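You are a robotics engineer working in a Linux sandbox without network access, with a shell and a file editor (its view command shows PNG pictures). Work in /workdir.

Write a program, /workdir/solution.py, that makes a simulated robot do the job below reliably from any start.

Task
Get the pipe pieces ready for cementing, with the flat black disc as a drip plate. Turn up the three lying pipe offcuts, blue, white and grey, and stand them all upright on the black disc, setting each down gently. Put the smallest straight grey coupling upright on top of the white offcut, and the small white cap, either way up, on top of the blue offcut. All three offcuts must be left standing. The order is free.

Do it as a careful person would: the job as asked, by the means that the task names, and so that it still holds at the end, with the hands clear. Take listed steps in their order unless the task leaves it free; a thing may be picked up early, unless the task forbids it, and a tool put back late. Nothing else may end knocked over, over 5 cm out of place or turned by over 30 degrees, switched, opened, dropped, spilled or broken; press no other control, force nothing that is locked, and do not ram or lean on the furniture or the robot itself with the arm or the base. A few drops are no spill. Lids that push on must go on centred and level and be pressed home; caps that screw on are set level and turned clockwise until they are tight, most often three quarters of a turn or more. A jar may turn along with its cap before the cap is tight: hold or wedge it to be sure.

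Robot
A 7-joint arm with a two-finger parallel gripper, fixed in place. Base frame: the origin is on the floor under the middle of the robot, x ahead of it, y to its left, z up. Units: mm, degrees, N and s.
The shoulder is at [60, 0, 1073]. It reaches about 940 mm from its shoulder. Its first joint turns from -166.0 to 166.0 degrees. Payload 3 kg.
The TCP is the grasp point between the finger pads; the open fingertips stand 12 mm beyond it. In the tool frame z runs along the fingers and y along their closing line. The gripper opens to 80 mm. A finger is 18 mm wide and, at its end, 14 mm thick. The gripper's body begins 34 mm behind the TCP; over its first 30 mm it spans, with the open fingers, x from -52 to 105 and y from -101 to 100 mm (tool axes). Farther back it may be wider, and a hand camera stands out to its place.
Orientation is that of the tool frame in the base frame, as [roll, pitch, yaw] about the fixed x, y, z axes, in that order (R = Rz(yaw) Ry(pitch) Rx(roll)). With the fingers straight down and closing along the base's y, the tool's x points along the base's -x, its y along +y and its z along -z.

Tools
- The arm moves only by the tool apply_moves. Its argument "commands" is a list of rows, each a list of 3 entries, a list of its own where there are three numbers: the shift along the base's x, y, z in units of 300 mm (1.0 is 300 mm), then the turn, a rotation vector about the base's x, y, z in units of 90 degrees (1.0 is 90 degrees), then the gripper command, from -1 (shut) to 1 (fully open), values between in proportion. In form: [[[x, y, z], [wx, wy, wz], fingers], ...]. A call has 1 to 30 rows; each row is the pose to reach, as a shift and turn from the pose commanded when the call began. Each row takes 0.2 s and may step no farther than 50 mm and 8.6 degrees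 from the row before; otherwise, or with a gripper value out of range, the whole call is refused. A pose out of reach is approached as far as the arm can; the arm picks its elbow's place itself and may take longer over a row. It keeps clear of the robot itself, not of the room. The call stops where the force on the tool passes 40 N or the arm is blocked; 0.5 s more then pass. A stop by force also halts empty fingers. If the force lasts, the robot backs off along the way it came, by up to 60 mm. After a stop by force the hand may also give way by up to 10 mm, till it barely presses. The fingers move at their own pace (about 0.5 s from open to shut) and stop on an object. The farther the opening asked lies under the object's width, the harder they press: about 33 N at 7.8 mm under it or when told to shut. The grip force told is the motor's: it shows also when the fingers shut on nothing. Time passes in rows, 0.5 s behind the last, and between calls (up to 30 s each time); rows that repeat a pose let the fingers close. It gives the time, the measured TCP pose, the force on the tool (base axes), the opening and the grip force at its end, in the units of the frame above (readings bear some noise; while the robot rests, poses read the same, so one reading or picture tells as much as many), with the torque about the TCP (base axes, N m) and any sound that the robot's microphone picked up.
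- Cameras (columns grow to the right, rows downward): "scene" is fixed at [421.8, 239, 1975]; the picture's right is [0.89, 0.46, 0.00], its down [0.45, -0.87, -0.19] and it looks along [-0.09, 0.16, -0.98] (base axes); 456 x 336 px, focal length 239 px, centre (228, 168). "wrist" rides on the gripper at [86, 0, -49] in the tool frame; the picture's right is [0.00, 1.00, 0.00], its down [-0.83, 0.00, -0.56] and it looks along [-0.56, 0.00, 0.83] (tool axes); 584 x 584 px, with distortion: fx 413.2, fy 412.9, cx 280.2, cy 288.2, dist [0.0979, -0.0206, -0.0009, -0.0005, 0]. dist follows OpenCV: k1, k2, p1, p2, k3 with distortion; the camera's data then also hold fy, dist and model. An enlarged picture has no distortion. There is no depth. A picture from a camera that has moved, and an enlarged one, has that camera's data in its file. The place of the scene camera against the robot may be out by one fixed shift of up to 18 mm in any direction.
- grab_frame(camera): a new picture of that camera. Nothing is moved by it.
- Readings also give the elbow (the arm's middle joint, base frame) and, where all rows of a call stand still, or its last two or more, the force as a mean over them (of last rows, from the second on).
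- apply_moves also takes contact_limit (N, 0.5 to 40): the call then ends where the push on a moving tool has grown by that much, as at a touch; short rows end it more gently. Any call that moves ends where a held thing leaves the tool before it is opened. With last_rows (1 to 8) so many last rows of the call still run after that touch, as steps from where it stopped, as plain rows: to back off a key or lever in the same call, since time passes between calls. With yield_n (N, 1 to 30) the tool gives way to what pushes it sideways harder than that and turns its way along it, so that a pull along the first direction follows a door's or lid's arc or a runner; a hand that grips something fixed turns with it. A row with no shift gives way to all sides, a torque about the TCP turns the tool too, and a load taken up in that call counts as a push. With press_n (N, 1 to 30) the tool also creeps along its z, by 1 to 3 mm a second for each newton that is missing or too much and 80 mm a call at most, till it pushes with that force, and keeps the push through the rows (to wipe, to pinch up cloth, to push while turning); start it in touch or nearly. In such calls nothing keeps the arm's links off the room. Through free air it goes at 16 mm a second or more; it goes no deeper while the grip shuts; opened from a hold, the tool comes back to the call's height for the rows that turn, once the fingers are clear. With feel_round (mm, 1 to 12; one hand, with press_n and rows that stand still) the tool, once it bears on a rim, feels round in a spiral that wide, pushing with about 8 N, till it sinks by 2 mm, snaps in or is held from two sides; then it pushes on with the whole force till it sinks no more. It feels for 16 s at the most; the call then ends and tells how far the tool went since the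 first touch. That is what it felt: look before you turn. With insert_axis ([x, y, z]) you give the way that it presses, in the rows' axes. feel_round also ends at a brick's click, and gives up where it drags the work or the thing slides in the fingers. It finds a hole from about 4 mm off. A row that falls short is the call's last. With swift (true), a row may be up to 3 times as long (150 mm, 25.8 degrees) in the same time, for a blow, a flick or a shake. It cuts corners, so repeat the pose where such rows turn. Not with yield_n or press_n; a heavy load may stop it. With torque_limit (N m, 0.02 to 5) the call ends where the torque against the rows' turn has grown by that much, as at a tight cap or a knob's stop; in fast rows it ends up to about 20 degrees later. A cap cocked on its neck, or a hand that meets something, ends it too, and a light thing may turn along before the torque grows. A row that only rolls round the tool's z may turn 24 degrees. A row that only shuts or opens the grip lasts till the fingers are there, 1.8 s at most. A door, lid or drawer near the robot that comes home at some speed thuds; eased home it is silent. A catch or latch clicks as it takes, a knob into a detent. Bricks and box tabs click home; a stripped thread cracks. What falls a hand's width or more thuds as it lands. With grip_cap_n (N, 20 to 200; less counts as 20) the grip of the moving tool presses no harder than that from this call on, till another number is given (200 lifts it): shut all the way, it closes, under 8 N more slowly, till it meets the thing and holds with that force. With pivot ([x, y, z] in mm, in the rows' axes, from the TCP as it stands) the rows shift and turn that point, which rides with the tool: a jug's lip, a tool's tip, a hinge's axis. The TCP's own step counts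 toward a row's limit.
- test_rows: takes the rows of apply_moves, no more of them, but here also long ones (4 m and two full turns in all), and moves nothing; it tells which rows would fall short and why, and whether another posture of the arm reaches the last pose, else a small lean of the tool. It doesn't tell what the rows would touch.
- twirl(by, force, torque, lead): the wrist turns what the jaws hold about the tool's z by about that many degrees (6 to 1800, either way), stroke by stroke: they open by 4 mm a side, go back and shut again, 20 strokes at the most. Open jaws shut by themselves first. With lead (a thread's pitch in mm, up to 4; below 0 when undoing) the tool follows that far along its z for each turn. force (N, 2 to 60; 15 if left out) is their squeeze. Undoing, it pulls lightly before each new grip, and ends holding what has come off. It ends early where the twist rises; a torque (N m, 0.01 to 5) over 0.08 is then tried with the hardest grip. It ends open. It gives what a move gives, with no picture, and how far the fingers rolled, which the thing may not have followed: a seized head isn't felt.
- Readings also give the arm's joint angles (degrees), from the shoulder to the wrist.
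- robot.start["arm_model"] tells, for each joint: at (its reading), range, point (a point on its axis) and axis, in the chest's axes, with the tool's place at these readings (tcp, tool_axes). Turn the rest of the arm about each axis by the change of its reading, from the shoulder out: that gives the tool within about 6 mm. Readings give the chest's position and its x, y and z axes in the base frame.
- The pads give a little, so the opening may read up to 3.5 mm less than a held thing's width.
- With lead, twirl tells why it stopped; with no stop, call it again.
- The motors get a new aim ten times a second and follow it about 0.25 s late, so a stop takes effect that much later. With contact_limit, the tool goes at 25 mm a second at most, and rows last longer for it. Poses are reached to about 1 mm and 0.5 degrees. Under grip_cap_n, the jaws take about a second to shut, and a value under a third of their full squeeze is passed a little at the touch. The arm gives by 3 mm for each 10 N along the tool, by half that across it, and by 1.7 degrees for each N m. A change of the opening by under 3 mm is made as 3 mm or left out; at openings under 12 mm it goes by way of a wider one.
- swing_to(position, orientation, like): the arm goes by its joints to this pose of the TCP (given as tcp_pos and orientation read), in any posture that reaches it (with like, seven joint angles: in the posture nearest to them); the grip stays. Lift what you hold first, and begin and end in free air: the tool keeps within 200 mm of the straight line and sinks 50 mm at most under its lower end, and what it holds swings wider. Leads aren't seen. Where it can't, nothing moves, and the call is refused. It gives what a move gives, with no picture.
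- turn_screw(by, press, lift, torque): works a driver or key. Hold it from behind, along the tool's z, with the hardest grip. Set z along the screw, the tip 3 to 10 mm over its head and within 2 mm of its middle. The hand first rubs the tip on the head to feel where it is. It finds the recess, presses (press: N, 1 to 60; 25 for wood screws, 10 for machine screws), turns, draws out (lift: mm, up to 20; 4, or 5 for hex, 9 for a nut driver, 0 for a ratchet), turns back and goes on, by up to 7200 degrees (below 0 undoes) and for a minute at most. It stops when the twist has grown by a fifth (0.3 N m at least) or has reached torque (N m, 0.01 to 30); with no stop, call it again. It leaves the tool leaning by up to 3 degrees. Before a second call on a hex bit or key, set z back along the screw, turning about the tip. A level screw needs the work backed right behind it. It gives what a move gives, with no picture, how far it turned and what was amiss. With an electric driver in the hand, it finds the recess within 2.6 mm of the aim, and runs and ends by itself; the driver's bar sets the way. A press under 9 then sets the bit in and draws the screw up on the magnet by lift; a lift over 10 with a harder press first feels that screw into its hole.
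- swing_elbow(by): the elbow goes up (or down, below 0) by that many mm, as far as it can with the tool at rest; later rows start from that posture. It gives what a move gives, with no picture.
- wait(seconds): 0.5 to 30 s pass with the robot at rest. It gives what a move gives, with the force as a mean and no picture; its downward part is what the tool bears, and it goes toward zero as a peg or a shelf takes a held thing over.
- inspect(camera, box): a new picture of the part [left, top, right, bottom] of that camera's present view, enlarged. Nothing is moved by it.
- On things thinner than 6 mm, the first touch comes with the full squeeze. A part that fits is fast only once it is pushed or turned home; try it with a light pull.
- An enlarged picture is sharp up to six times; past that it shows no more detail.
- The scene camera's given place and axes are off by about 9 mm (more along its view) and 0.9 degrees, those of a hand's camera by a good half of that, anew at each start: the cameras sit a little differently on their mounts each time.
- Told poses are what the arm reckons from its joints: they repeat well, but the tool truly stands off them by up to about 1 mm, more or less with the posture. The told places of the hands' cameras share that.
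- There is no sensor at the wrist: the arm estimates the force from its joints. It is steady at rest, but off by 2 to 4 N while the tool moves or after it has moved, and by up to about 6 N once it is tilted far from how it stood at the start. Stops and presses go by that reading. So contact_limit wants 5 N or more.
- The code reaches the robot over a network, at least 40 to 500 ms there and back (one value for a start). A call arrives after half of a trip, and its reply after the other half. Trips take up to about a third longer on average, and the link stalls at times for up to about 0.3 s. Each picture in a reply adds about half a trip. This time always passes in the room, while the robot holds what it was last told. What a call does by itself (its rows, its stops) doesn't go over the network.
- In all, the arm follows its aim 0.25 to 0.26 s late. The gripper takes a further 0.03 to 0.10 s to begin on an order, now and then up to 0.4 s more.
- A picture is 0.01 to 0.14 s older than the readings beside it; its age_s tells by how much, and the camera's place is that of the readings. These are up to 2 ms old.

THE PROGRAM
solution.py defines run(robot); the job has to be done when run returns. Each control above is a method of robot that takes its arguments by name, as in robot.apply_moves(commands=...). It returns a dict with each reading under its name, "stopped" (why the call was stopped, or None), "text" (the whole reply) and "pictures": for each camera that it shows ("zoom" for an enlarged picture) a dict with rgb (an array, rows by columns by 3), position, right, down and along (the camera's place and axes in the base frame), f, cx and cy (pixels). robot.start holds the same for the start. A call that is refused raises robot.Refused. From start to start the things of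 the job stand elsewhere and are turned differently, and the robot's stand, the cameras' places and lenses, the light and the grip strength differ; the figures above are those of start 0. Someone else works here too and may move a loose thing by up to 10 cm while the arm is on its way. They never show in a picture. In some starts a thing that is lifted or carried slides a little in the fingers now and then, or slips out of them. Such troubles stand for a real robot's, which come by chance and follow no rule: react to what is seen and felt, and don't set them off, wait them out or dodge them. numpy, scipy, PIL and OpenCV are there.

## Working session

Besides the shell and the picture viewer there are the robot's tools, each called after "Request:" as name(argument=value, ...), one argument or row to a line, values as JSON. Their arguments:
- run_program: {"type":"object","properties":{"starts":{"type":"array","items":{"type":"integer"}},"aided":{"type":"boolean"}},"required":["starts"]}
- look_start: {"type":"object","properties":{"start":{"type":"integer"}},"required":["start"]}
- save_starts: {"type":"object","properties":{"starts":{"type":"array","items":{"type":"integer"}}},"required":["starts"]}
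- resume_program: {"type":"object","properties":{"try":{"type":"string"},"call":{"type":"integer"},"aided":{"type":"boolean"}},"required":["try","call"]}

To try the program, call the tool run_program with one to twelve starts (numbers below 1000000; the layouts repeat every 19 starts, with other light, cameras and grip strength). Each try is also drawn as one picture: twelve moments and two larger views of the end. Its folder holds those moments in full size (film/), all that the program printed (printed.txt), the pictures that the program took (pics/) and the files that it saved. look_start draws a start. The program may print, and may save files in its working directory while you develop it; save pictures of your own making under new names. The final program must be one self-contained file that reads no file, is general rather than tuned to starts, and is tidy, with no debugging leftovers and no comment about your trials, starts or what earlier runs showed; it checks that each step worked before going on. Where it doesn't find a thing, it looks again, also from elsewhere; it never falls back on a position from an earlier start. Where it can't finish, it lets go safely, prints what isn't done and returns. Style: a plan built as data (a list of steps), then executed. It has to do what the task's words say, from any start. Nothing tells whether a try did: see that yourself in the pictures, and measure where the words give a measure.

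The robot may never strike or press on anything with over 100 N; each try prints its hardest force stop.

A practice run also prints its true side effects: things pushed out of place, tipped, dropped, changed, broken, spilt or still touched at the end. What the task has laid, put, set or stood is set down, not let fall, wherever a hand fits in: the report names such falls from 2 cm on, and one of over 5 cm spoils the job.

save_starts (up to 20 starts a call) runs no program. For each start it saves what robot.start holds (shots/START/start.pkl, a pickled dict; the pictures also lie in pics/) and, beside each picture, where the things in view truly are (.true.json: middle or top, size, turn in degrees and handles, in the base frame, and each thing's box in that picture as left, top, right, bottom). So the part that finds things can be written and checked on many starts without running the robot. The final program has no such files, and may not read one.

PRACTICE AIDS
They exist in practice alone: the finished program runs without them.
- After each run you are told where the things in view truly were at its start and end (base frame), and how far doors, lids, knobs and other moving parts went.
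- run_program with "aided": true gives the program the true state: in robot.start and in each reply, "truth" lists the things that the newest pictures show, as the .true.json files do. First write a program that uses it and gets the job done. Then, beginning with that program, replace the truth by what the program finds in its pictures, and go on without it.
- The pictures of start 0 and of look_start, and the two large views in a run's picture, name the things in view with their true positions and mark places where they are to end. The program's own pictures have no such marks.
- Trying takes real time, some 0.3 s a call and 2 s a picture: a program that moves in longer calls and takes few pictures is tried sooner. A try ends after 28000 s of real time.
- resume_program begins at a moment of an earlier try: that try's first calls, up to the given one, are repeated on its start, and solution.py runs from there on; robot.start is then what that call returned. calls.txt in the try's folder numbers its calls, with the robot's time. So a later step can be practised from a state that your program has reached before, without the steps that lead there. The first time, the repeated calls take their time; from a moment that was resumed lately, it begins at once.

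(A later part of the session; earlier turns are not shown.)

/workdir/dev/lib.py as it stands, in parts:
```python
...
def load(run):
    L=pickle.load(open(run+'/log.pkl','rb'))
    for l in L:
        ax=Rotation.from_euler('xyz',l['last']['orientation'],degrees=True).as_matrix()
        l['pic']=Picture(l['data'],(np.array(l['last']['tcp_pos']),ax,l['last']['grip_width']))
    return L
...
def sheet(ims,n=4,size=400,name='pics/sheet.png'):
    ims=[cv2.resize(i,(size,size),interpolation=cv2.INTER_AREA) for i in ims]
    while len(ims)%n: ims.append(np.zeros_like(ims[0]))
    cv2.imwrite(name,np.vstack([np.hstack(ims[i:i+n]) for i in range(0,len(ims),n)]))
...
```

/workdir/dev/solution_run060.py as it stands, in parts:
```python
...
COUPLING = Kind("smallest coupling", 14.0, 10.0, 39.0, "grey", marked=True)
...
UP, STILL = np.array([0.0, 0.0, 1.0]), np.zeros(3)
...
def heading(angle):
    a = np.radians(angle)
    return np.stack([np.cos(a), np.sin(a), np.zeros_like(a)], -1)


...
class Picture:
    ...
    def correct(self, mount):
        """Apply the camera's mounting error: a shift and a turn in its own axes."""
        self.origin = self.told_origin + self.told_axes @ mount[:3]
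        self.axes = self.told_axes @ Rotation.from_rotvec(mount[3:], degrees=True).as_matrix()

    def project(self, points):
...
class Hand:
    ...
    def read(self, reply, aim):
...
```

```bash
cd /workdir; awk '/ROOM/{f=1} f' runs/062_start537/moves.txt | cut -c1-210 | head -120
```

```text
  ROOM Bench(yaw=np.float64(45.1), front=np.float64(378.0), top=860.0, doubt=10.0, low_from=np.float64(10.89034613419497)) Tray(centre=array([281.76901393, 592.85368772, 860.        ]), yaw=np.float64(48.096838
> 656.2 find smallest coupling
     685.5 15 [485.2, 511.0, 1032.3] [-179.8, -47.8, 33.5] [-1.0, -1.5, 0.1] 80.0 [43, 13, 3, 118, -82, 9, -91]  
  PIC 12 find smallest coupling
  SIGHT smallest coupling strict YES s=0.60 e=0.57 sh=0.94 col=True shift=[0.1 0.8 0. ] err [-0.4 -0.2 -1.7] tilt 90/88
  WAY 0 [-0.93 -0.38  0.  ] {'tilt': 88, 'yaw': 117.0}
> 686.6 read_way_up smallest coupling
     707.4 13 [425.0, 425.6, 1071.9] [179.7, -47.9, -33.7] [-3.1, -1.0, 1.4] 80.0 [53, 6, 10, 116, -51, 74, -60]  
     710.7 13 [365.3, 338.7, 1110.5] [-179.9, -47.8, -101.5] [-2.0, -0.5, 0.9] 80.0 [51, 11, 6, 100, -18, 114, -22]  
     713.0 5 [385.4, 333.3, 1208.0] [-179.7, -48.1, -101.9] [-1.1, -2.1, 0.7] 80.0 [50, 12, 6, 84, -22, 128, -28]  
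     716.9 16 [396.8, 376.2, 1119.5] [-179.9, -25.5, 171.1] [0.3, -1.9, -0.2] 80.0 [43, 1, -2, 110, 19, 87, 46]  
     719.8 11 [567.5, 512.9, 952.3] [-179.9, -47.7, 123.4] [0.9, -2.2, 0.3] 80.0 [38, 39, -4, 85, 56, 68, 64]  
     721.2 4 [586.1, 510.1, 923.1] [-179.8, -48.1, 122.9] [1.0, -1.1, 1.6] 80.0 [37, 44, -4, 81, 57, 68, 62]  
  PIC 13 read_way_up smallest coupling
  SIGHT smallest coupling loose YES s=0.62 e=0.62 sh=1.00 col=True shift=[-0.6  0.8  0. ] err [-1.1  0.6 -1.7] tilt 90/88
  MARKS 0
     724.9 6 [583.0, 477.7, 940.0] [179.4, -62.0, 108.9] [-0.1, -1.2, -0.9] 80.0 [30, 36, 1, 97, 76, 62, 54]  
  PIC 14 read_way_up smallest coupling
  SIGHT smallest coupling loose YES s=0.64 e=0.55 sh=0.89 col=True shift=[0.  0.1 0. ] err [-1.1  0.7 -1.7] tilt 90/88
  MARKS 0
  WAY 0 [-0.92 -0.38  0.  ] {'tilt': 88, 'yaw': 117.0}
> 726.1 choose_grip smallest coupling smallest coupling
  GRIP None
> 726.1 choose_blocker smallest coupling
  BLOCKER None
> 726.1 rake smallest coupling
> 726.1 rake smallest coupling/choose_rake
  RAKE [554. 561. 908. 158.  30. -38.] [ 24. -58.   0.] (True, 0.0)
     730.7 2 [582.9, 477.9, 939.7] [179.5, -62.0, 108.9] [0.0, -1.3, -1.0] 0.0 [30, 36, 1, 97, 76, 62, 54]  
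     736.7 12 [479.7, 402.3, 1025.1] [179.9, -39.1, 165.6] [1.5, -1.4, 0.0] 0.0 [37, 24, -4, 93, 29, 92, 41]  
     739.8 12 [376.4, 327.7, 1109.5] [-180.0, -15.9, -136.8] [1.7, -0.8, 0.4] 0.0 [43, -8, 2, 119, 1, 84, 2]  
     743.1 12 [466.2, 444.9, 1041.5] [-160.7, 6.6, -77.2] [-1.6, -1.4, -0.2] 0.0 [44, 3, 5, 126, -12, 32, -45]  
     746.2 12 [553.4, 560.4, 972.8] [-137.7, 23.2, -2.8] [0.3, -3.0, 0.2] 0.0 [16, 40, 33, 91, 37, 43, -154]  
     747.4 swing_elbow [553.5, 560.4, 972.9] [-137.7, 23.2, -2.9] [0.4, -1.6, 0.0] 0.0 [24, 37, 22, 90, 45, 46, -158]  [('out of reach, approached as far as the arm can', 'row 1')]
  PIC 15 rake smallest coupling
  SIGHT smallest coupling loose YES s=0.52 e=0.44 sh=1.00 col=True shift=[-0.4  0.4  0. ] err [-1.5  1.2 -1.7] tilt 90/88
     754.4 24 [553.4, 561.3, 912.9] [-138.0, 23.5, -2.7] [0.8, -1.9, -0.1] 0.0 [24, 43, 23, 90, 45, 42, -162]  
     757.3 19 [554.4, 561.3, 909.0] [-138.1, 23.1, -2.8] [2.2, -3.0, 0.1] 0.0 [24, 44, 23, 90, 45, 42, -162] stopped in row 11: the force on the tool changed by as much as was asked; the commanded pose now lies
     763.2 26 [578.4, 503.1, 908.4] [-138.1, 23.1, -2.8] [1.4, -1.5, -0.5] 0.0 [18, 41, 23, 94, 45, 45, -166]  
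     764.5 3 [578.1, 503.3, 911.7] [-138.1, 23.1, -2.8] [0.9, -2.4, -0.7] 0.0 [18, 41, 23, 94, 45, 45, -166]  
     766.4 6 [578.8, 502.7, 977.7] [-138.1, 23.1, -2.8] [0.8, -1.7, -0.2] 0.0 [17, 34, 24, 94, 44, 50, -161]  
> 766.4 find smallest coupling
     768.3 4 [529.1, 453.6, 977.3] [-138.0, 23.1, -2.8] [1.4, -1.2, -0.1] 0.0 [11, 24, 27, 110, 51, 47, -168]  
     769.6 3 [529.6, 452.4, 993.5] [-138.1, 23.1, -2.8] [1.5, -2.8, -0.8] 0.0 [11, 22, 27, 110, 50, 49, -167]  
     773.5 16 [448.2, 475.1, 1047.7] [-179.9, -48.1, -16.1] [-2.2, -1.1, 2.6] 0.0 [53, 10, 9, 116, -60, 59, -67]  
     774.8 3 [449.9, 473.9, 1033.2] [-179.9, -48.1, -16.2] [-1.9, -0.2, 2.4] 0.0 [53, 11, 8, 117, -61, 58, -66]  
     776.2 4 [498.5, 524.3, 1033.2] [179.4, -47.8, -15.7] [-3.7, -2.1, 1.6] 0.0 [54, 22, 6, 101, -59, 60, -71]  
     777.7 2 [497.6, 524.6, 1032.9] [179.5, -47.9, -15.7] [-3.2, -1.1, 0.9] 79.7 [55, 22, 6, 101, -59, 60, -71]  
  PIC 16 find smallest coupling
  SIGHT smallest coupling strict no s=0.17 e=0.11 sh=1.00 col=None shift=[17.2  4.7  0. ] err [ 40.  -53.4  -1.7] tilt 90/88
     783.1 5 [451.6, 479.8, 1077.7] [179.6, -47.9, -15.7] [-2.1, 1.4, 0.7] 79.7 [55, 9, 7, 113, -57, 61, -72]  
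     786.3 13 [440.1, 392.4, 1137.3] [179.9, -42.3, -81.8] [-2.3, -1.6, 1.8] 79.7 [54, 18, 4, 87, -28, 108, -42]  
     789.6 13 [427.8, 306.3, 1198.8] [179.6, -36.4, -147.1] [-0.1, -2.7, 0.6] 79.7 [44, 11, -6, 84, 5, 121, 5]  
     792.7 12 [478.4, 371.4, 1152.3] [179.9, -42.0, 153.0] [1.1, -1.6, -0.3] 79.7 [39, 13, -12, 92, 36, 101, 53]  
     795.8 12 [528.7, 437.4, 1104.8] [-179.9, -47.9, 93.3] [0.5, -1.4, 0.6] 79.7 [45, 6, -9, 116, 61, 47, 84]  
     797.5 5 [561.3, 475.1, 1033.6] [179.8, -48.1, 93.9] [-0.6, -2.3, 0.5] 79.7 [48, 19, -12, 108, 68, 46, 77]  
  PIC 17 find smallest coupling
  SIGHT smallest coupling strict YES s=0.69 e=0.59 sh=0.86 col=True shift=[-0.2  0.4  0. ] err [-0.4 -0.2 -1.7] tilt 90/88
  WAY 0 [-0.92 -0.39  0.  ] {'tilt': 88, 'yaw': 117.0}
> 798.7 choose_grip smallest coupling smallest coupling
  GRIP None
> 798.7 choose_blocker smallest coupling
  BLOCKER None
> 798.7 rake smallest coupling
> 798.7 rake smallest coupling/choose_rake
  RAKE [555. 561. 908. 158.  30. -38.] [ 24. -58.   0.] (True, 0.0)
     803.2 2 [561.1, 475.2, 1033.8] [179.8, -48.1, 93.8] [-0.6, -2.4, 0.5] 0.0 [48, 19, -12, 108, 68, 46, 77]  
     807.4 6 [556.2, 360.9, 1033.5] [179.7, -48.2, 93.8] [0.0, -2.2, -0.3] 0.0 [42, 9, -15, 121, 67, 50, 69]  
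     810.5 12 [488.6, 346.2, 1071.3] [-168.8, -29.6, 144.9] [0.4, -2.6, -0.5] 0.0 [42, 14, -13, 99, 24, 91, 57]  
     813.6 12 [418.2, 331.1, 1107.9] [-160.8, -11.2, -156.9] [-1.7, -1.0, 1.3] 0.0 [52, -1, -4, 112, -13, 87, 26]  
     816.9 13 [470.4, 415.7, 1070.1] [-151.1, 7.6, -83.3] [-1.0, -2.8, 0.5] 0.0 [51, -3, -5, 131, -29, 28, -26]  
     820.3 13 [521.6, 502.8, 1034.3] [-137.9, 23.4, -2.4] [0.3, -1.7, -0.9] 0.0 [41, 21, -2, 103, 58, 56, -164]  
     822.0 5 [555.3, 561.4, 972.8] [-138.3, 23.0, -3.1] [0.7, -3.4, 1.4] 0.0 [43, 36, -3, 88, 60, 54, -163]  
  PIC 18 rake smallest coupling
  SIGHT smallest coupling loose YES s=0.50 e=0.41 sh=1.00 col=True shift=[-0.9  0.8  0. ] err [-1.4  0.7 -1.7] tilt 90/88
     829.0 24 [554.9, 560.7, 913.0] [-138.0, 23.2, -2.6] [-0.7, -1.9, 0.9] 0.0 [42, 41, 0, 88, 62, 51, -168]  
     832.3 19 [554.9, 560.7, 909.4] [-138.0, 23.2, -2.6] [0.4, -0.9, 0.9] 0.0 [42, 42, 0, 88, 62, 51, -169] stopped in row 13: the force on the tool changed by as much as was asked; the commanded pose now lies 
     838.1 26 [578.8, 502.7, 908.2] [-138.0, 23.2, -2.6] [1.3, -1.2, -0.3] 0.0 [37, 39, -1, 92, 62, 54, -173]  
     839.4 3 [578.8, 502.8, 912.0] [-138.0, 23.2, -2.7] [1.3, -1.0, -1.0] 0.0 [37, 38, -1, 92, 61, 54, -173]  
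     841.3 6 [578.8, 502.6, 977.4] [-138.0, 23.2, -2.7] [0.2, -0.1, -0.7] 0.0 [36, 33, -1, 93, 58, 57, -167]  
> 841.3 find smallest coupling
     843.3 4 [529.7, 452.6, 977.5] [-137.9, 23.1, -2.7] [0.3, -1.2, 0.8] 0.0 [35, 22, 0, 109, 61, 54, -173]  
     844.6 3 [529.1, 452.9, 991.7] [-138.0, 23.2, -2.7] [0.2, -1.5, -1.2] 0.0 [37, 20, -3, 109, 60, 56, -172]  
     848.5 16 [449.3, 475.4, 1049.2] [-179.6, -47.9, -16.0] [-3.0, -0.8, 1.4] 0.0 [78, 10, -18, 117, -56, 55, -70]  
     849.7 3 [448.7, 475.0, 1032.9] [179.7, -47.6, -16.0] [-3.0, -1.6, 2.8] 0.0 [78, 12, -18, 117, -56, 55, -68]  
     851.2 4 [498.6, 524.5, 1032.7] [179.8, -48.2, -16.1] [-3.3, -1.5, 1.5] 0.0 [77, 23, -20, 102, -50, 54, -75]  
     852.7 2 [499.1, 524.4, 1032.7] [179.9, -48.3, -15.6] [-3.2, -2.4, 1.2] 80.0 [77, 23, -20, 103, -51, 53, -75]  
  PIC 19 find smallest coupling
  SIGHT smallest coupling strict no s=0.17 e=0.10 sh=1.00 col=None shift=[17.4  3.6  0. ] err [ 40.4 -53.8  -1.7] tilt 90/88
     861.1 5 [431.6, 484.6, 1097.4] [180.0, -48.3, -15.6] [-3.0, -2.4, 0.0] 80.0 [81, 7, -18, 114, -54, 62, -73]  
     864.6 14 [377.6, 450.8, 1151.6] [179.9, -40.3, -89.2] [-1.6, -1.6, 1.0] 80.0 [80, 24, -23, 75, -14, 115, -37]  
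     868.2 14 [322.7, 414.4, 1203.6] [179.8, -32.4, -161.9] [0.9, -0.7, 0.8] 80.0 [77, 6, -29, 91, 20, 112, 32]  
     872.1 16 [521.7, 456.2, 1029.2] [179.8, -48.0, 108.7] [1.2, -2.0, 0.8] 80.0 [71, 20, -40, 110, 71, 64, 65]  
     873.5 swing_elbow [521.2, 456.4, 1029.7] [179.7, -47.9, 108.8] [-0.1, -0.9, 0.0] 80.0 [56, 17, -22, 110, 66, 59, 67]  [('out of reach, approached as far as the arm can', 'row 1')]
     875.2 5 [578.7, 490.8, 980.5] [-179.5, -48.1, 107.9] [1.4, -3.5, 0.4] 80.0 [51, 32, -20, 95, 69, 62, 67]  
  PIC 20 find smallest coupling
  SIGHT smallest coupling strict YES s=0.65 e=0.55 sh=0.89 col=True shift=[-0.6  0.5  0. ] err [-0.4 -0.1 -1.7] tilt 90/88
  WAY 0 [-0.93 -0.37  0.  ] {'tilt': 88, 'yaw': 117.0}
> 876.3 choose_grip smallest coupling smallest coupling
  GRIP None
> 876.3 choose_blocker smallest coupling
  BLOCKER None
> 876.3 rake smallest coupling
> 876.3 rake smallest coupling/choose_rake
  RAKE [557. 564. 906. -39. -30.  20.] [ 49. -39.   0.] (True, 0.0)
     880.5 2 [578.7, 490.8, 980.9] [-179.6, -48.1, 108.0] [1.7, -3.0, 0.4] 0.0 [51, 32, -20, 95, 70, 62, 67]  
     883.4 9 [557.2, 563.9, 971.5] [157.3, -28.0, 152.5] [0.8, -1.9, 0.0] 0.0 [57, 38, -18, 85, 55, 57, 46]  
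  PIC 21 rake smallest coupling
  SIGHT smallest coupling loose unseen s=0.00 e=0.00 sh=0.00 col=None shift=[ 0.5 -0.9  0. ] err [ 0.2 -1.  -1.7] tilt 90/88
     890.6 25 [557.7, 563.8, 911.3] [157.3, -28.0, 152.4] [-0.1, -1.8, 0.0] 0.0 [56, 43, -18, 85, 59, 54, 41]  
     893.7 19 [557.5, 563.6, 907.7] [157.3, -28.0, 152.4] [-0.2, -1.7, 0.9] 0.0 [56, 43, -17, 85, 59, 54, 41] stopped in row 12: the force on the tool changed by as much as was asked; the commanded pose now lie
     899.6 26 [606.1, 524.0, 906.3] [157.3, -28.0, 152.4] [0.2, -1.9, -0.6] 0.0 [51, 46, -18, 81, 58, 58, 39]  
     900.9 3 [606.1, 524.0, 910.0] [157.3, -28.0, 152.4] [0.5, -2.2, -0.7] 0.0 [51, 45, -18, 81, 58, 58, 39]  
     902.8 6 [606.3, 524.4, 975.8] [157.3, -28.0, 152.4] [0.7, -2.2, -2.8] 0.0 [51, 40, -19, 80, 54, 62, 44]  
> 902.8 find smallest coupling
     905.9 10 [624.9, 438.3, 1033.4] [179.6, -48.0, 104.1] [0.1, -1.2, -0.5] 0.0 [47, 29, -23, 93, 66, 66, 71]  
     907.4 2 [624.9, 438.3, 1033.2] [179.5, -47.9, 104.2] [0.0, -1.1, -0.6] 80.0 [47, 29, -23, 93, 66, 66, 71]  
  PIC 22 find smallest coupling
  SIGHT smallest coupling strict no s=0.21 e=0.11 sh=1.00 col=None shift=[-19.6  11.5   0. ] err [ 29.3 -27.9  -1.7] tilt 90/88
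     914.6 5 [572.2, 421.1, 1100.4] [179.4, -48.1, 104.2] [-0.1, -1.7, -0.9] 80.0 [51, 15, -24, 104, 61, 64, 75]  
```

```bash
cd /workdir; cat > /tmp/ov.py <<'E'
exec(open('/workdir/dev/lib.py').read())
L=load('runs/062_start537'); print([t for t in L[-1]['truth'].items() if t[0]=='tray'], L[-1]['truth'][COUPLING.name])
tr=L[-1]['truth']['tray']; c=np.r_[tr['centre'][:2],860.]; yaw=tr['yaw']+180.
ims=[]
for i in (12,13,14,17):
    p=L[i]['pic']; p.correct(L[i]['mount']); S=3
    im=cv2.resize((np.clip(p.data['rgb'][...,::-1]/255.*2.2,0,1)**.8*255).astype(np.uint8),None,fx=S,fy=S,interpolation=cv2.INTER_CUBIC)
    for half,z,col in (((158,208),0,(0,0,255)),((150,200),0,(0,255,0)),((158,208),110,(0,0,255)),((158,208),98,(255,0,255)),((146,196),110,(255,255,0))):
        for s in np.arange(0,150,4.):
            for q in (c+half[0]*heading(yaw)+(-half[1]+s)*heading(yaw+90),c+(half[0]-s)*heading(yaw)-half[1]*heading(yaw+90)):
                u=(p.project(q+z*UP)+.5)*S; cv2.circle(im,tuple(u.astype(int)),2,col,-1)
    u=((p.project(np.array([545,570,900.]))+.5)*S).astype(int); u=np.clip(u,450,584*S-450)
    ims.append(im[u[1]-450:u[1]+450,u[0]-450:u[0]+450])
cv2.imwrite('/tmp/sheet.png',cv2.resize(np.vstack([np.hstack(ims[:2]),np.hstack(ims[2:])]),(1400,1400),interpolation=cv2.INTER_AREA))
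E
python /tmp/ov.py; grep -n "TRAY_" dev/p4_vision.py dev/p6_scout.py dev/p7_job.py
```

```text
[('tray', {'name': 'parts tray', 'centre': [283.0, 594.0, 915.0], 'size': [300.0, 400.0, 110.0], 'yaw': -132.0, 'tilt': 0, 'foot_top_z': [860.0, 970.0]})] {'name': 'pipe coupling', 'centre': [556.0, 559.0, 875.0], 'size': [28.0, 27.0, 39.0], 'yaw': 117.0, 'tilt': 88, 'foot_top_z': [856.0, 894.0]}
dev/p4_vision.py:306:        for bend, turn in [match for match in matches if room.tray.beyond(match[0], TRAY_INSIDE) < -side][:1]:
dev/p4_vision.py:313:    lines = [box_line(TRAY_INSIDE), box_line(TRAY_OUTSIDE)]
dev/p4_vision.py:316:    for centre, yaw in match_lines(views, Room(room.bench), TRAY_RIM, lines, np.arange(0.0, 180, 2.5), 3.0, 1):
dev/p4_vision.py:324:        return Tray(centre + best[0] * (8, 8, 0) - TRAY_RIM * UP, yaw + 3 * best[0, 2])
dev/p6_scout.py:118:        room.bench = replace(room.bench, low_from=room.bench.along(tray.centre) - TRAY_OUTSIDE[1] - doubt)
dev/p7_job.py:60:        return np.min(free + [self.room.tray.beyond(points, TRAY_OUTSIDE)], axis=0)
```

View /tmp/sheet.png

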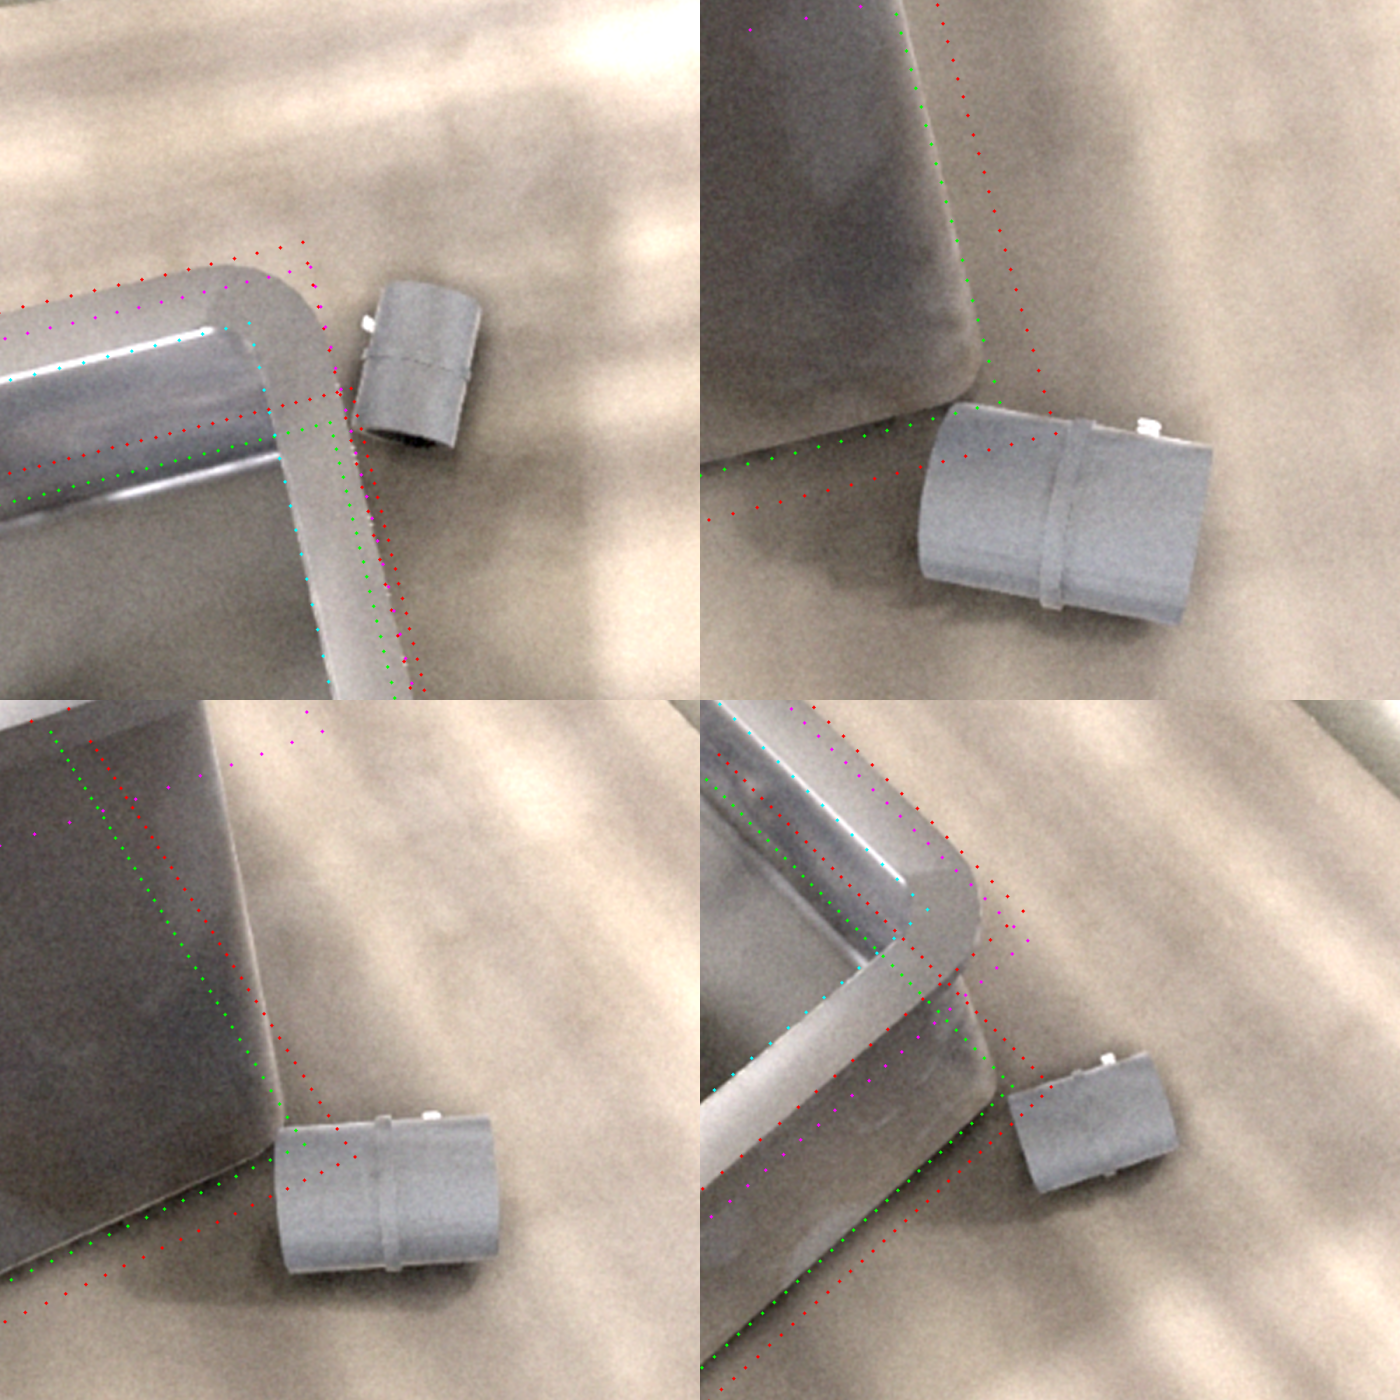

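```bash
cd /workdir; cat dev/t_drops.py; echo ------; cat dev/t_corner.py; echo -----; cat dev/t_strip.py
```

```text
import re,glob,pickle,numpy as np,sys
out=[]
for d in sorted(glob.glob('/workdir/runs/0*')):
    try: T=open(d+'/moves.txt').read().splitlines(); L=pickle.load(open(d+'/log.pkl','rb'))
    except Exception: continue
    for i,l in enumerate(T):
        m=re.match(r'  TROUBLE the (.*) is no longer',l)
        if not m or 'TROUBLE' in T[i-1] or not L: continue
        name=m[1]; p=re.search(r'\[(.*?)\]',T[i-1]); 
        if not p: continue
        tcp=np.array(p[1].split(','),float)
        nxt=[x for x in T[i:] if re.match(r'  SIGHT '+name+' strict YES',x) or x.startswith('  PIC')]
        k=next((j for j,x in enumerate(nxt) if 'SIGHT' in x),None)
        if k is None: print(d[-14:],name,'never seen again'); continue
        n=int([x for x in nxt[:k] if 'PIC' in x][-1].split()[1]); t=L[n]['truth'].get(name)
        if not t: continue
        b=L[n]['room']['bench']; h=np.array([np.cos(np.radians(b['yaw'])),np.sin(np.radians(b['yaw']))]); c=np.array(t['centre'][:2]); v=np.array([-h[1],h[0]])
        out.append((name,tcp[2]-860,f"{d[-14:]:>14} {name:18} tcp h {tcp[2]-860:4.0f} depth {tcp[:2]@h-b['front']:4.0f} -> moved {np.linalg.norm(c-tcp[:2]):4.0f} (dd {(c-tcp[:2])@h:4.0f}, da {(c-tcp[:2])@v:4.0f}) depth {c@h-b['front']:4.0f} tilt {t['tilt']}"))
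for o in sorted(out): print(o[2])
------
"""Whole fake jobs with a thing starting in an awkward place: python dev/t_corner.py part parts"""
import sys; ARG=sys.argv[1:]; sys.argv=sys.argv[:1]+[a for a in ARG if a=='-v']
exec(open('/workdir/dev/fake.py').read().split("if __name__")[0])
CASES=[(12,CAP,29,-131),(12,CAP,52,-153),(12,CAP,49,-125),(12,CAP,39,-146),(12,CAP,25,-100),(10,CAP,51,-209),(10,CAP,57,-199),(10,CAP,35,-180),
       (2,WHITE,49,-287),(13,WHITE,40,-281),(14,WHITE,57,-291),(18,WHITE,56,-291),(13,WHITE,36,-307),(14,WHITE,48,-286)]
_i=Fake.__init__
for n,k,d,a in CASES[int(ARG[0])::int(ARG[1])]:
    def init(s,seed):
        _i(s,seed); s.movee=None; s.slip=0; r=s.room; t=r.tubes[k]; r.tubes[k]=replace(t,centre=r.bench.point(float(d),r.bench.along(r.tray.centre)+a,t.centre[2]-860))
    Fake.__init__=init; print(k.name,d,a,end=' '); one(n)
-----
"""Fake jobs with only the cap left, in the strip before the tray: python dev/t_strip.py layout [variant.py..]"""
import sys; ARG=sys.argv[1:]; sys.argv=sys.argv[:1]+[a for a in ARG if a=='-v']
exec(open('/workdir/dev/fake.py').read().split("if __name__")[0])
_ri=Planner.route_ideas; Planner.route_ideas=lambda s,a,b: itertools.islice(_ri(s,a,b),50)
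for f in ARG[1:]:
    if f.endswith('.py'): exec(open(f).read())
def case(n,d,a):
    global F
    F=Fake(n); F.movee=None; F.slip=0; r=F.room; job=Job(F,PLAN); c=r.tubes[DISC].top; ah=bearing(c-job.planner.arm.shoulder)
    for s in PLAN[:4]: r.tubes[s.thing]=replace(standing(s.thing,c+s.spot[0]*heading(ah)+s.spot[1]*heading(ah+90) if s.base==DISC else r.tubes[s.base].top),way=int(s.thing.marked))
    r.tubes[CAP]=standing(CAP,r.bench.point(float(d),r.bench.along(r.tray.centre)+a))
    def survey():
        room=job.room; room.bench=replace(r.bench,doubt=10,low_from=r.bench.along(r.tray.centre)-208); room.tray=r.tray; room.tubes=dict(r.tubes); room.elbows=r.elbows
        pl=room.bench.along(np.array([room.tray.centre]+[u.centre for u in true_room(n%19).tubes.values()])); room.span=pl.min(),pl.max()
    job.survey=survey; out=io.StringIO()
    with contextlib.redirect_stdout(sys.stdout if V else out): job.work()
    ok=all(r.stands_on(s.thing,s.base) for s in PLAN)
    return ('ok' if ok else '##')+f" m{job.mishaps[CAP]:<2d}r{F.ev.count('rake')}{'F' if F.minj6<0 else ' '}{'L' if 'link' in F.hits else ' '}"
if __name__=='__main__':
    t0=time.process_time()
    for n in map(int,ARG[0].split(',')):
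        for d in (28,40,52): print(n,d,' | '.join(case(n,d,a) for a in (-210,-180,-150,-120)),flush=True)
    print('cpu',round(time.process_time()-t0))
```

```bash
cd /workdir; python dev/t_drops.py | cut -c1-140; grep -h -A8 "RAKE" runs/0[2-5]*/moves.txt | grep -E "RAKE|TRUTH" | cut -c1-150 | head -50
```

```text
s/036_start418 blue offcut        tcp h   47 depth  164 -> moved   44 (dd  -44, da   -5) depth  120 tilt 90
s/037_start434 blue offcut        tcp h   64 depth  154 -> moved   41 (dd   -1, da   41) depth  153 tilt 90
uns/012_start2 blue offcut        tcp h  105 depth  147 -> moved   56 (dd  -48, da   29) depth   99 tilt 90
ns/020_start13 blue offcut        tcp h  122 depth   56 -> moved   49 (dd   48, da    7) depth  104 tilt 90
s/037_start434 blue offcut        tcp h  148 depth  203 -> moved   71 (dd  -21, da   67) depth  182 tilt 90
s/036_start432 blue offcut        tcp h  150 depth  335 -> moved    5 (dd   -5, da   -2) depth  330 tilt 180
s/037_start434 blue offcut        tcp h  155 depth  164 -> moved   69 (dd  -24, da   65) depth  141 tilt 90
s/037_start434 blue offcut        tcp h  156 depth  199 -> moved    4 (dd   -3, da   -3) depth  196 tilt 180
s/037_start434 blue offcut        tcp h  169 depth  315 -> moved   87 (dd  -43, da  -76) depth  272 tilt 90
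s/037_start434 blue offcut        tcp h  170 depth  197 -> moved    1 (dd    1, da    0) depth  198 tilt 180
s/038_start434 blue offcut        tcp h  176 depth  211 -> moved   84 (dd  -70, da   47) depth  141 tilt 90
s/037_start434 blue offcut        tcp h  204 depth  203 -> moved   79 (dd   74, da  -28) depth  277 tilt 94
ns/019_start11 grey offcut        tcp h   52 depth  280 -> moved   20 (dd   19, da   -5) depth  299 tilt 90
s/037_start434 grey offcut        tcp h  107 depth  413 -> moved    1 (dd    1, da    0) depth  414 tilt 178
uns/012_start2 grey offcut        tcp h  129 depth  333 -> moved   18 (dd    5, da  -18) depth  338 tilt 90
ns/019_start11 grey offcut        tcp h  136 depth  260 -> moved   41 (dd   40, da  -12) depth  300 tilt 90
s/037_start434 grey offcut        tcp h  157 depth   57 -> moved    8 (dd    7, da    3) depth   65 tilt 180
s/037_start434 grey offcut        tcp h  158 depth  387 -> moved   28 (dd   12, da   25) depth  400 tilt 2
s/037_start434 grey offcut        tcp h  238 depth  104 -> moved   58 (dd   42, da  -41) depth  145 tilt 90
s/037_start434 smallest coupling  tcp h   44 depth  479 -> moved   23 (dd   17, da  -15) depth  496 tilt 92
s/036_start434 smallest coupling  tcp h   45 depth  150 -> moved    8 (dd    8, da   -1) depth  158 tilt 88
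s/036_start434 smallest coupling  tcp h   53 depth  239 -> moved   43 (dd   39, da   18) depth  279 tilt 92
s/035_start413 smallest coupling  tcp h   77 depth  290 -> moved  131 (dd   66, da -113) depth  356 tilt 92
s/031_start309 smallest coupling  tcp h   80 depth  163 -> moved   95 (dd   30, da   91) depth  192 tilt 92
uns/012_start2 smallest coupling  tcp h  131 depth  188 -> moved   94 (dd   93, da   15) depth  281 tilt 180
s/036_start434 smallest coupling  tcp h  141 depth  255 -> moved  250 (dd  249, da  -13) depth  504 tilt 88
s/036_start432 smallest coupling  tcp h  173 depth  315 -> moved  220 (dd  146, da  164) depth  461 tilt 88
s/036_start434 smallest coupling  tcp h  176 depth  239 -> moved   16 (dd    2, da   16) depth  241 tilt 0
s/030_start300 smallest coupling  tcp h  298 depth   98 -> moved  289 (dd  182, da -224) depth  279 tilt 0
s/034_start401 white cap          tcp h   58 depth   82 -> moved   22 (dd  -22, da    3) depth   61 tilt 0
uns/012_start2 white cap          tcp h   97 depth  186 -> moved   19 (dd  -19, da    3) depth  168 tilt 0
s/036_start432 white cap          tcp h  115 depth  183 -> moved   10 (dd    8, da    7) depth  191 tilt 0
uns/012_start2 white cap          tcp h  171 depth  378 -> moved    2 (dd    1, da   -2) depth  379 tilt 0
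s/034_start401 white offcut       tcp h   44 depth  149 -> moved   32 (dd  -32, da    0) depth  117 tilt 90
s/036_start432 white offcut       tcp h   45 depth  185 -> moved   32 (dd  -32, da    0) depth  152 tilt 90
ns/019_start11 white offcut       tcp h   45 depth  149 -> moved   30 (dd  -30, da   -0) depth  119 tilt 90
s/035_start413 white offcut       tcp h   45 depth  277 -> moved   31 (dd   27, da  -15) depth  304 tilt 90
s/035_start413 white offcut       tcp h   45 depth  149 -> moved   31 (dd  -30, da    6) depth  118 tilt 90
s/036_start432 white offcut       tcp h   54 depth  122 -> moved   48 (dd   -7, da  -47) depth  115 tilt 90
s/034_start401 white offcut       tcp h   74 depth  250 -> moved   17 (dd    5, da   17) depth  255 tilt 90
ns/012_start12 white offcut       tcp h  119 depth  149 -> moved   45 (dd   33, da  -31) depth  182 tilt 90
s/036_start432 white offcut       tcp h  122 depth  154 -> moved   23 (dd   -1, da   23) depth  153 tilt 90
uns/012_start0 white offcut       tcp h  123 depth  268 -> moved   87 (dd   -7, da   87) depth  261 tilt 90
ns/020_start13 white offcut       tcp h  124 depth  306 -> moved   35 (dd  -24, da   26) depth  282 tilt 180
s/038_start434 white offcut       tcp h  127 depth  359 -> moved   72 (dd  -33, da   65) depth  326 tilt 90
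s/037_start434 white offcut       tcp h  131 depth  200 -> moved  103 (dd  -67, da  -79) depth  133 tilt 90
s/037_start434 white offcut       tcp h  140 depth  216 -> moved   50 (dd  -15, da   48) depth  201 tilt 90
s/034_start401 white offcut       tcp h  146 depth  332 -> moved   44 (dd   36, da   25) depth  368 tilt 95
s/035_start413 white offcut       tcp h  148 depth  378 -> moved   88 (dd  -75, da   45) depth  303 tilt 90
s/037_start434 white offcut       tcp h  184 depth  263 -> moved  119 (dd   31, da -115) depth  294 tilt 90
s/037_start434 white offcut       tcp h  189 depth  204 -> moved  100 (dd   11, da  100) depth  215 tilt 90
s/037_start434 white offcut       tcp h  192 depth  338 -> moved  100 (dd  -58, da   81) depth  280 tilt 90
s/037_start434 white offcut       tcp h  194 depth  341 -> moved   66 (dd  -49, da   43) depth  292 tilt 90
s/037_start434 white offcut       tcp h  194 depth  209 -> moved   91 (dd    9, da  -90) depth  219 tilt 90
s/037_start434 white offcut       tcp h  204 depth  153 -> moved  174 (dd  172, da  -26) depth  326 tilt 90
s/037_start434 white offcut       tcp h  207 depth  243 -> moved   38 (dd   38, da   -3) depth  282 tilt 85
s/037_start434 white offcut       tcp h  222 depth  207 -> moved   35 (dd  -34, da    8) depth  173 tilt 90
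ns/012_start12 white offcut       tcp h  236 depth  158 -> moved   86 (dd   48, da  -71) depth  207 tilt 90
s/038_start434 white offcut       tcp h  260 depth  251 -> moved  152 (dd  139, da  -62) depth  391 tilt 90
  RAKE [626. 379. 906. -78. -20.   0.] [-34. -53.   0.] (True, 0.0)
  TRUTH moved smallest coupling [627.0, 374.0, 879.0] -> [626.0, 382.0, 879.0] 88
  RAKE [626. 387. 906. -75. -20.   0.] [-32. -54.   0.] (True, 0.0)
  TRUTH moved smallest coupling [626.0, 381.0, 879.0] -> [623.0, 373.0, 879.0] 92
  RAKE [619. 375. 910. -92. -30. -20.] [ -2. -63.   0.] (True, 0.0)
  RAKE [ 37. 786. 901. -26. -30.   0.] [-13. -26.   0.] (False, 0.0)
  RAKE [  4. 742. 910. -32. -30. -20.] [44. 10.  0.] (True, 0.0)
  RAKE [ 53. 759. 906. 283. -20.  -0.] [44. 10.  0.] (True, 80.0)
  RAKE [ 78. 733. 898.  57.   0.   8.] [ 38. -24.   0.] (True, 80.0)
  RAKE [ 78. 731. 898.  55.   0.   8.] [ 37. -26.   0.] (True, 80.0)
  RAKE [644. 320. 901. -80. -20.  -0.] [29.  5.  0.] (False, 80.0)
  TRUTH moved smallest coupling [626.0, 318.0, 879.0] -> [653.0, 327.0, 879.0] 92
  RAKE [650. 333. 906. -82. -20.   0.] [  6. -45.   0.] (True, 0.0)
  RAKE [685. 347. 901. -98. -30.   0.] [-23. -17.   0.] (False, 0.0)
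  RAKE [642. 346. 901. -85. -20.   0.] [  3. -29.   0.] (False, 0.0)
  TRUTH moved smallest coupling [644.0, 312.0, 879.0] -> [644.0, 289.0, 879.0] 92
  RAKE [405. 135. 882.  12.   0.  -8.] [-6. 28.  0.] (True, 80.0)
  RAKE [405. 138. 882.  12.   0.  -8.] [-6. 28.  0.] (True, 80.0)
  TRUTH moved white cap [414.0, 92.0, 868.0] -> [411.0, 109.0, 870.0] 8
  RAKE [410. 147. 887.   3.   0. -20.] [  3. -63.   0.] (False, 0.0)
  TRUTH moved white cap [411.0, 111.0, 868.0] -> [414.0, 65.0, 868.0] 0
```

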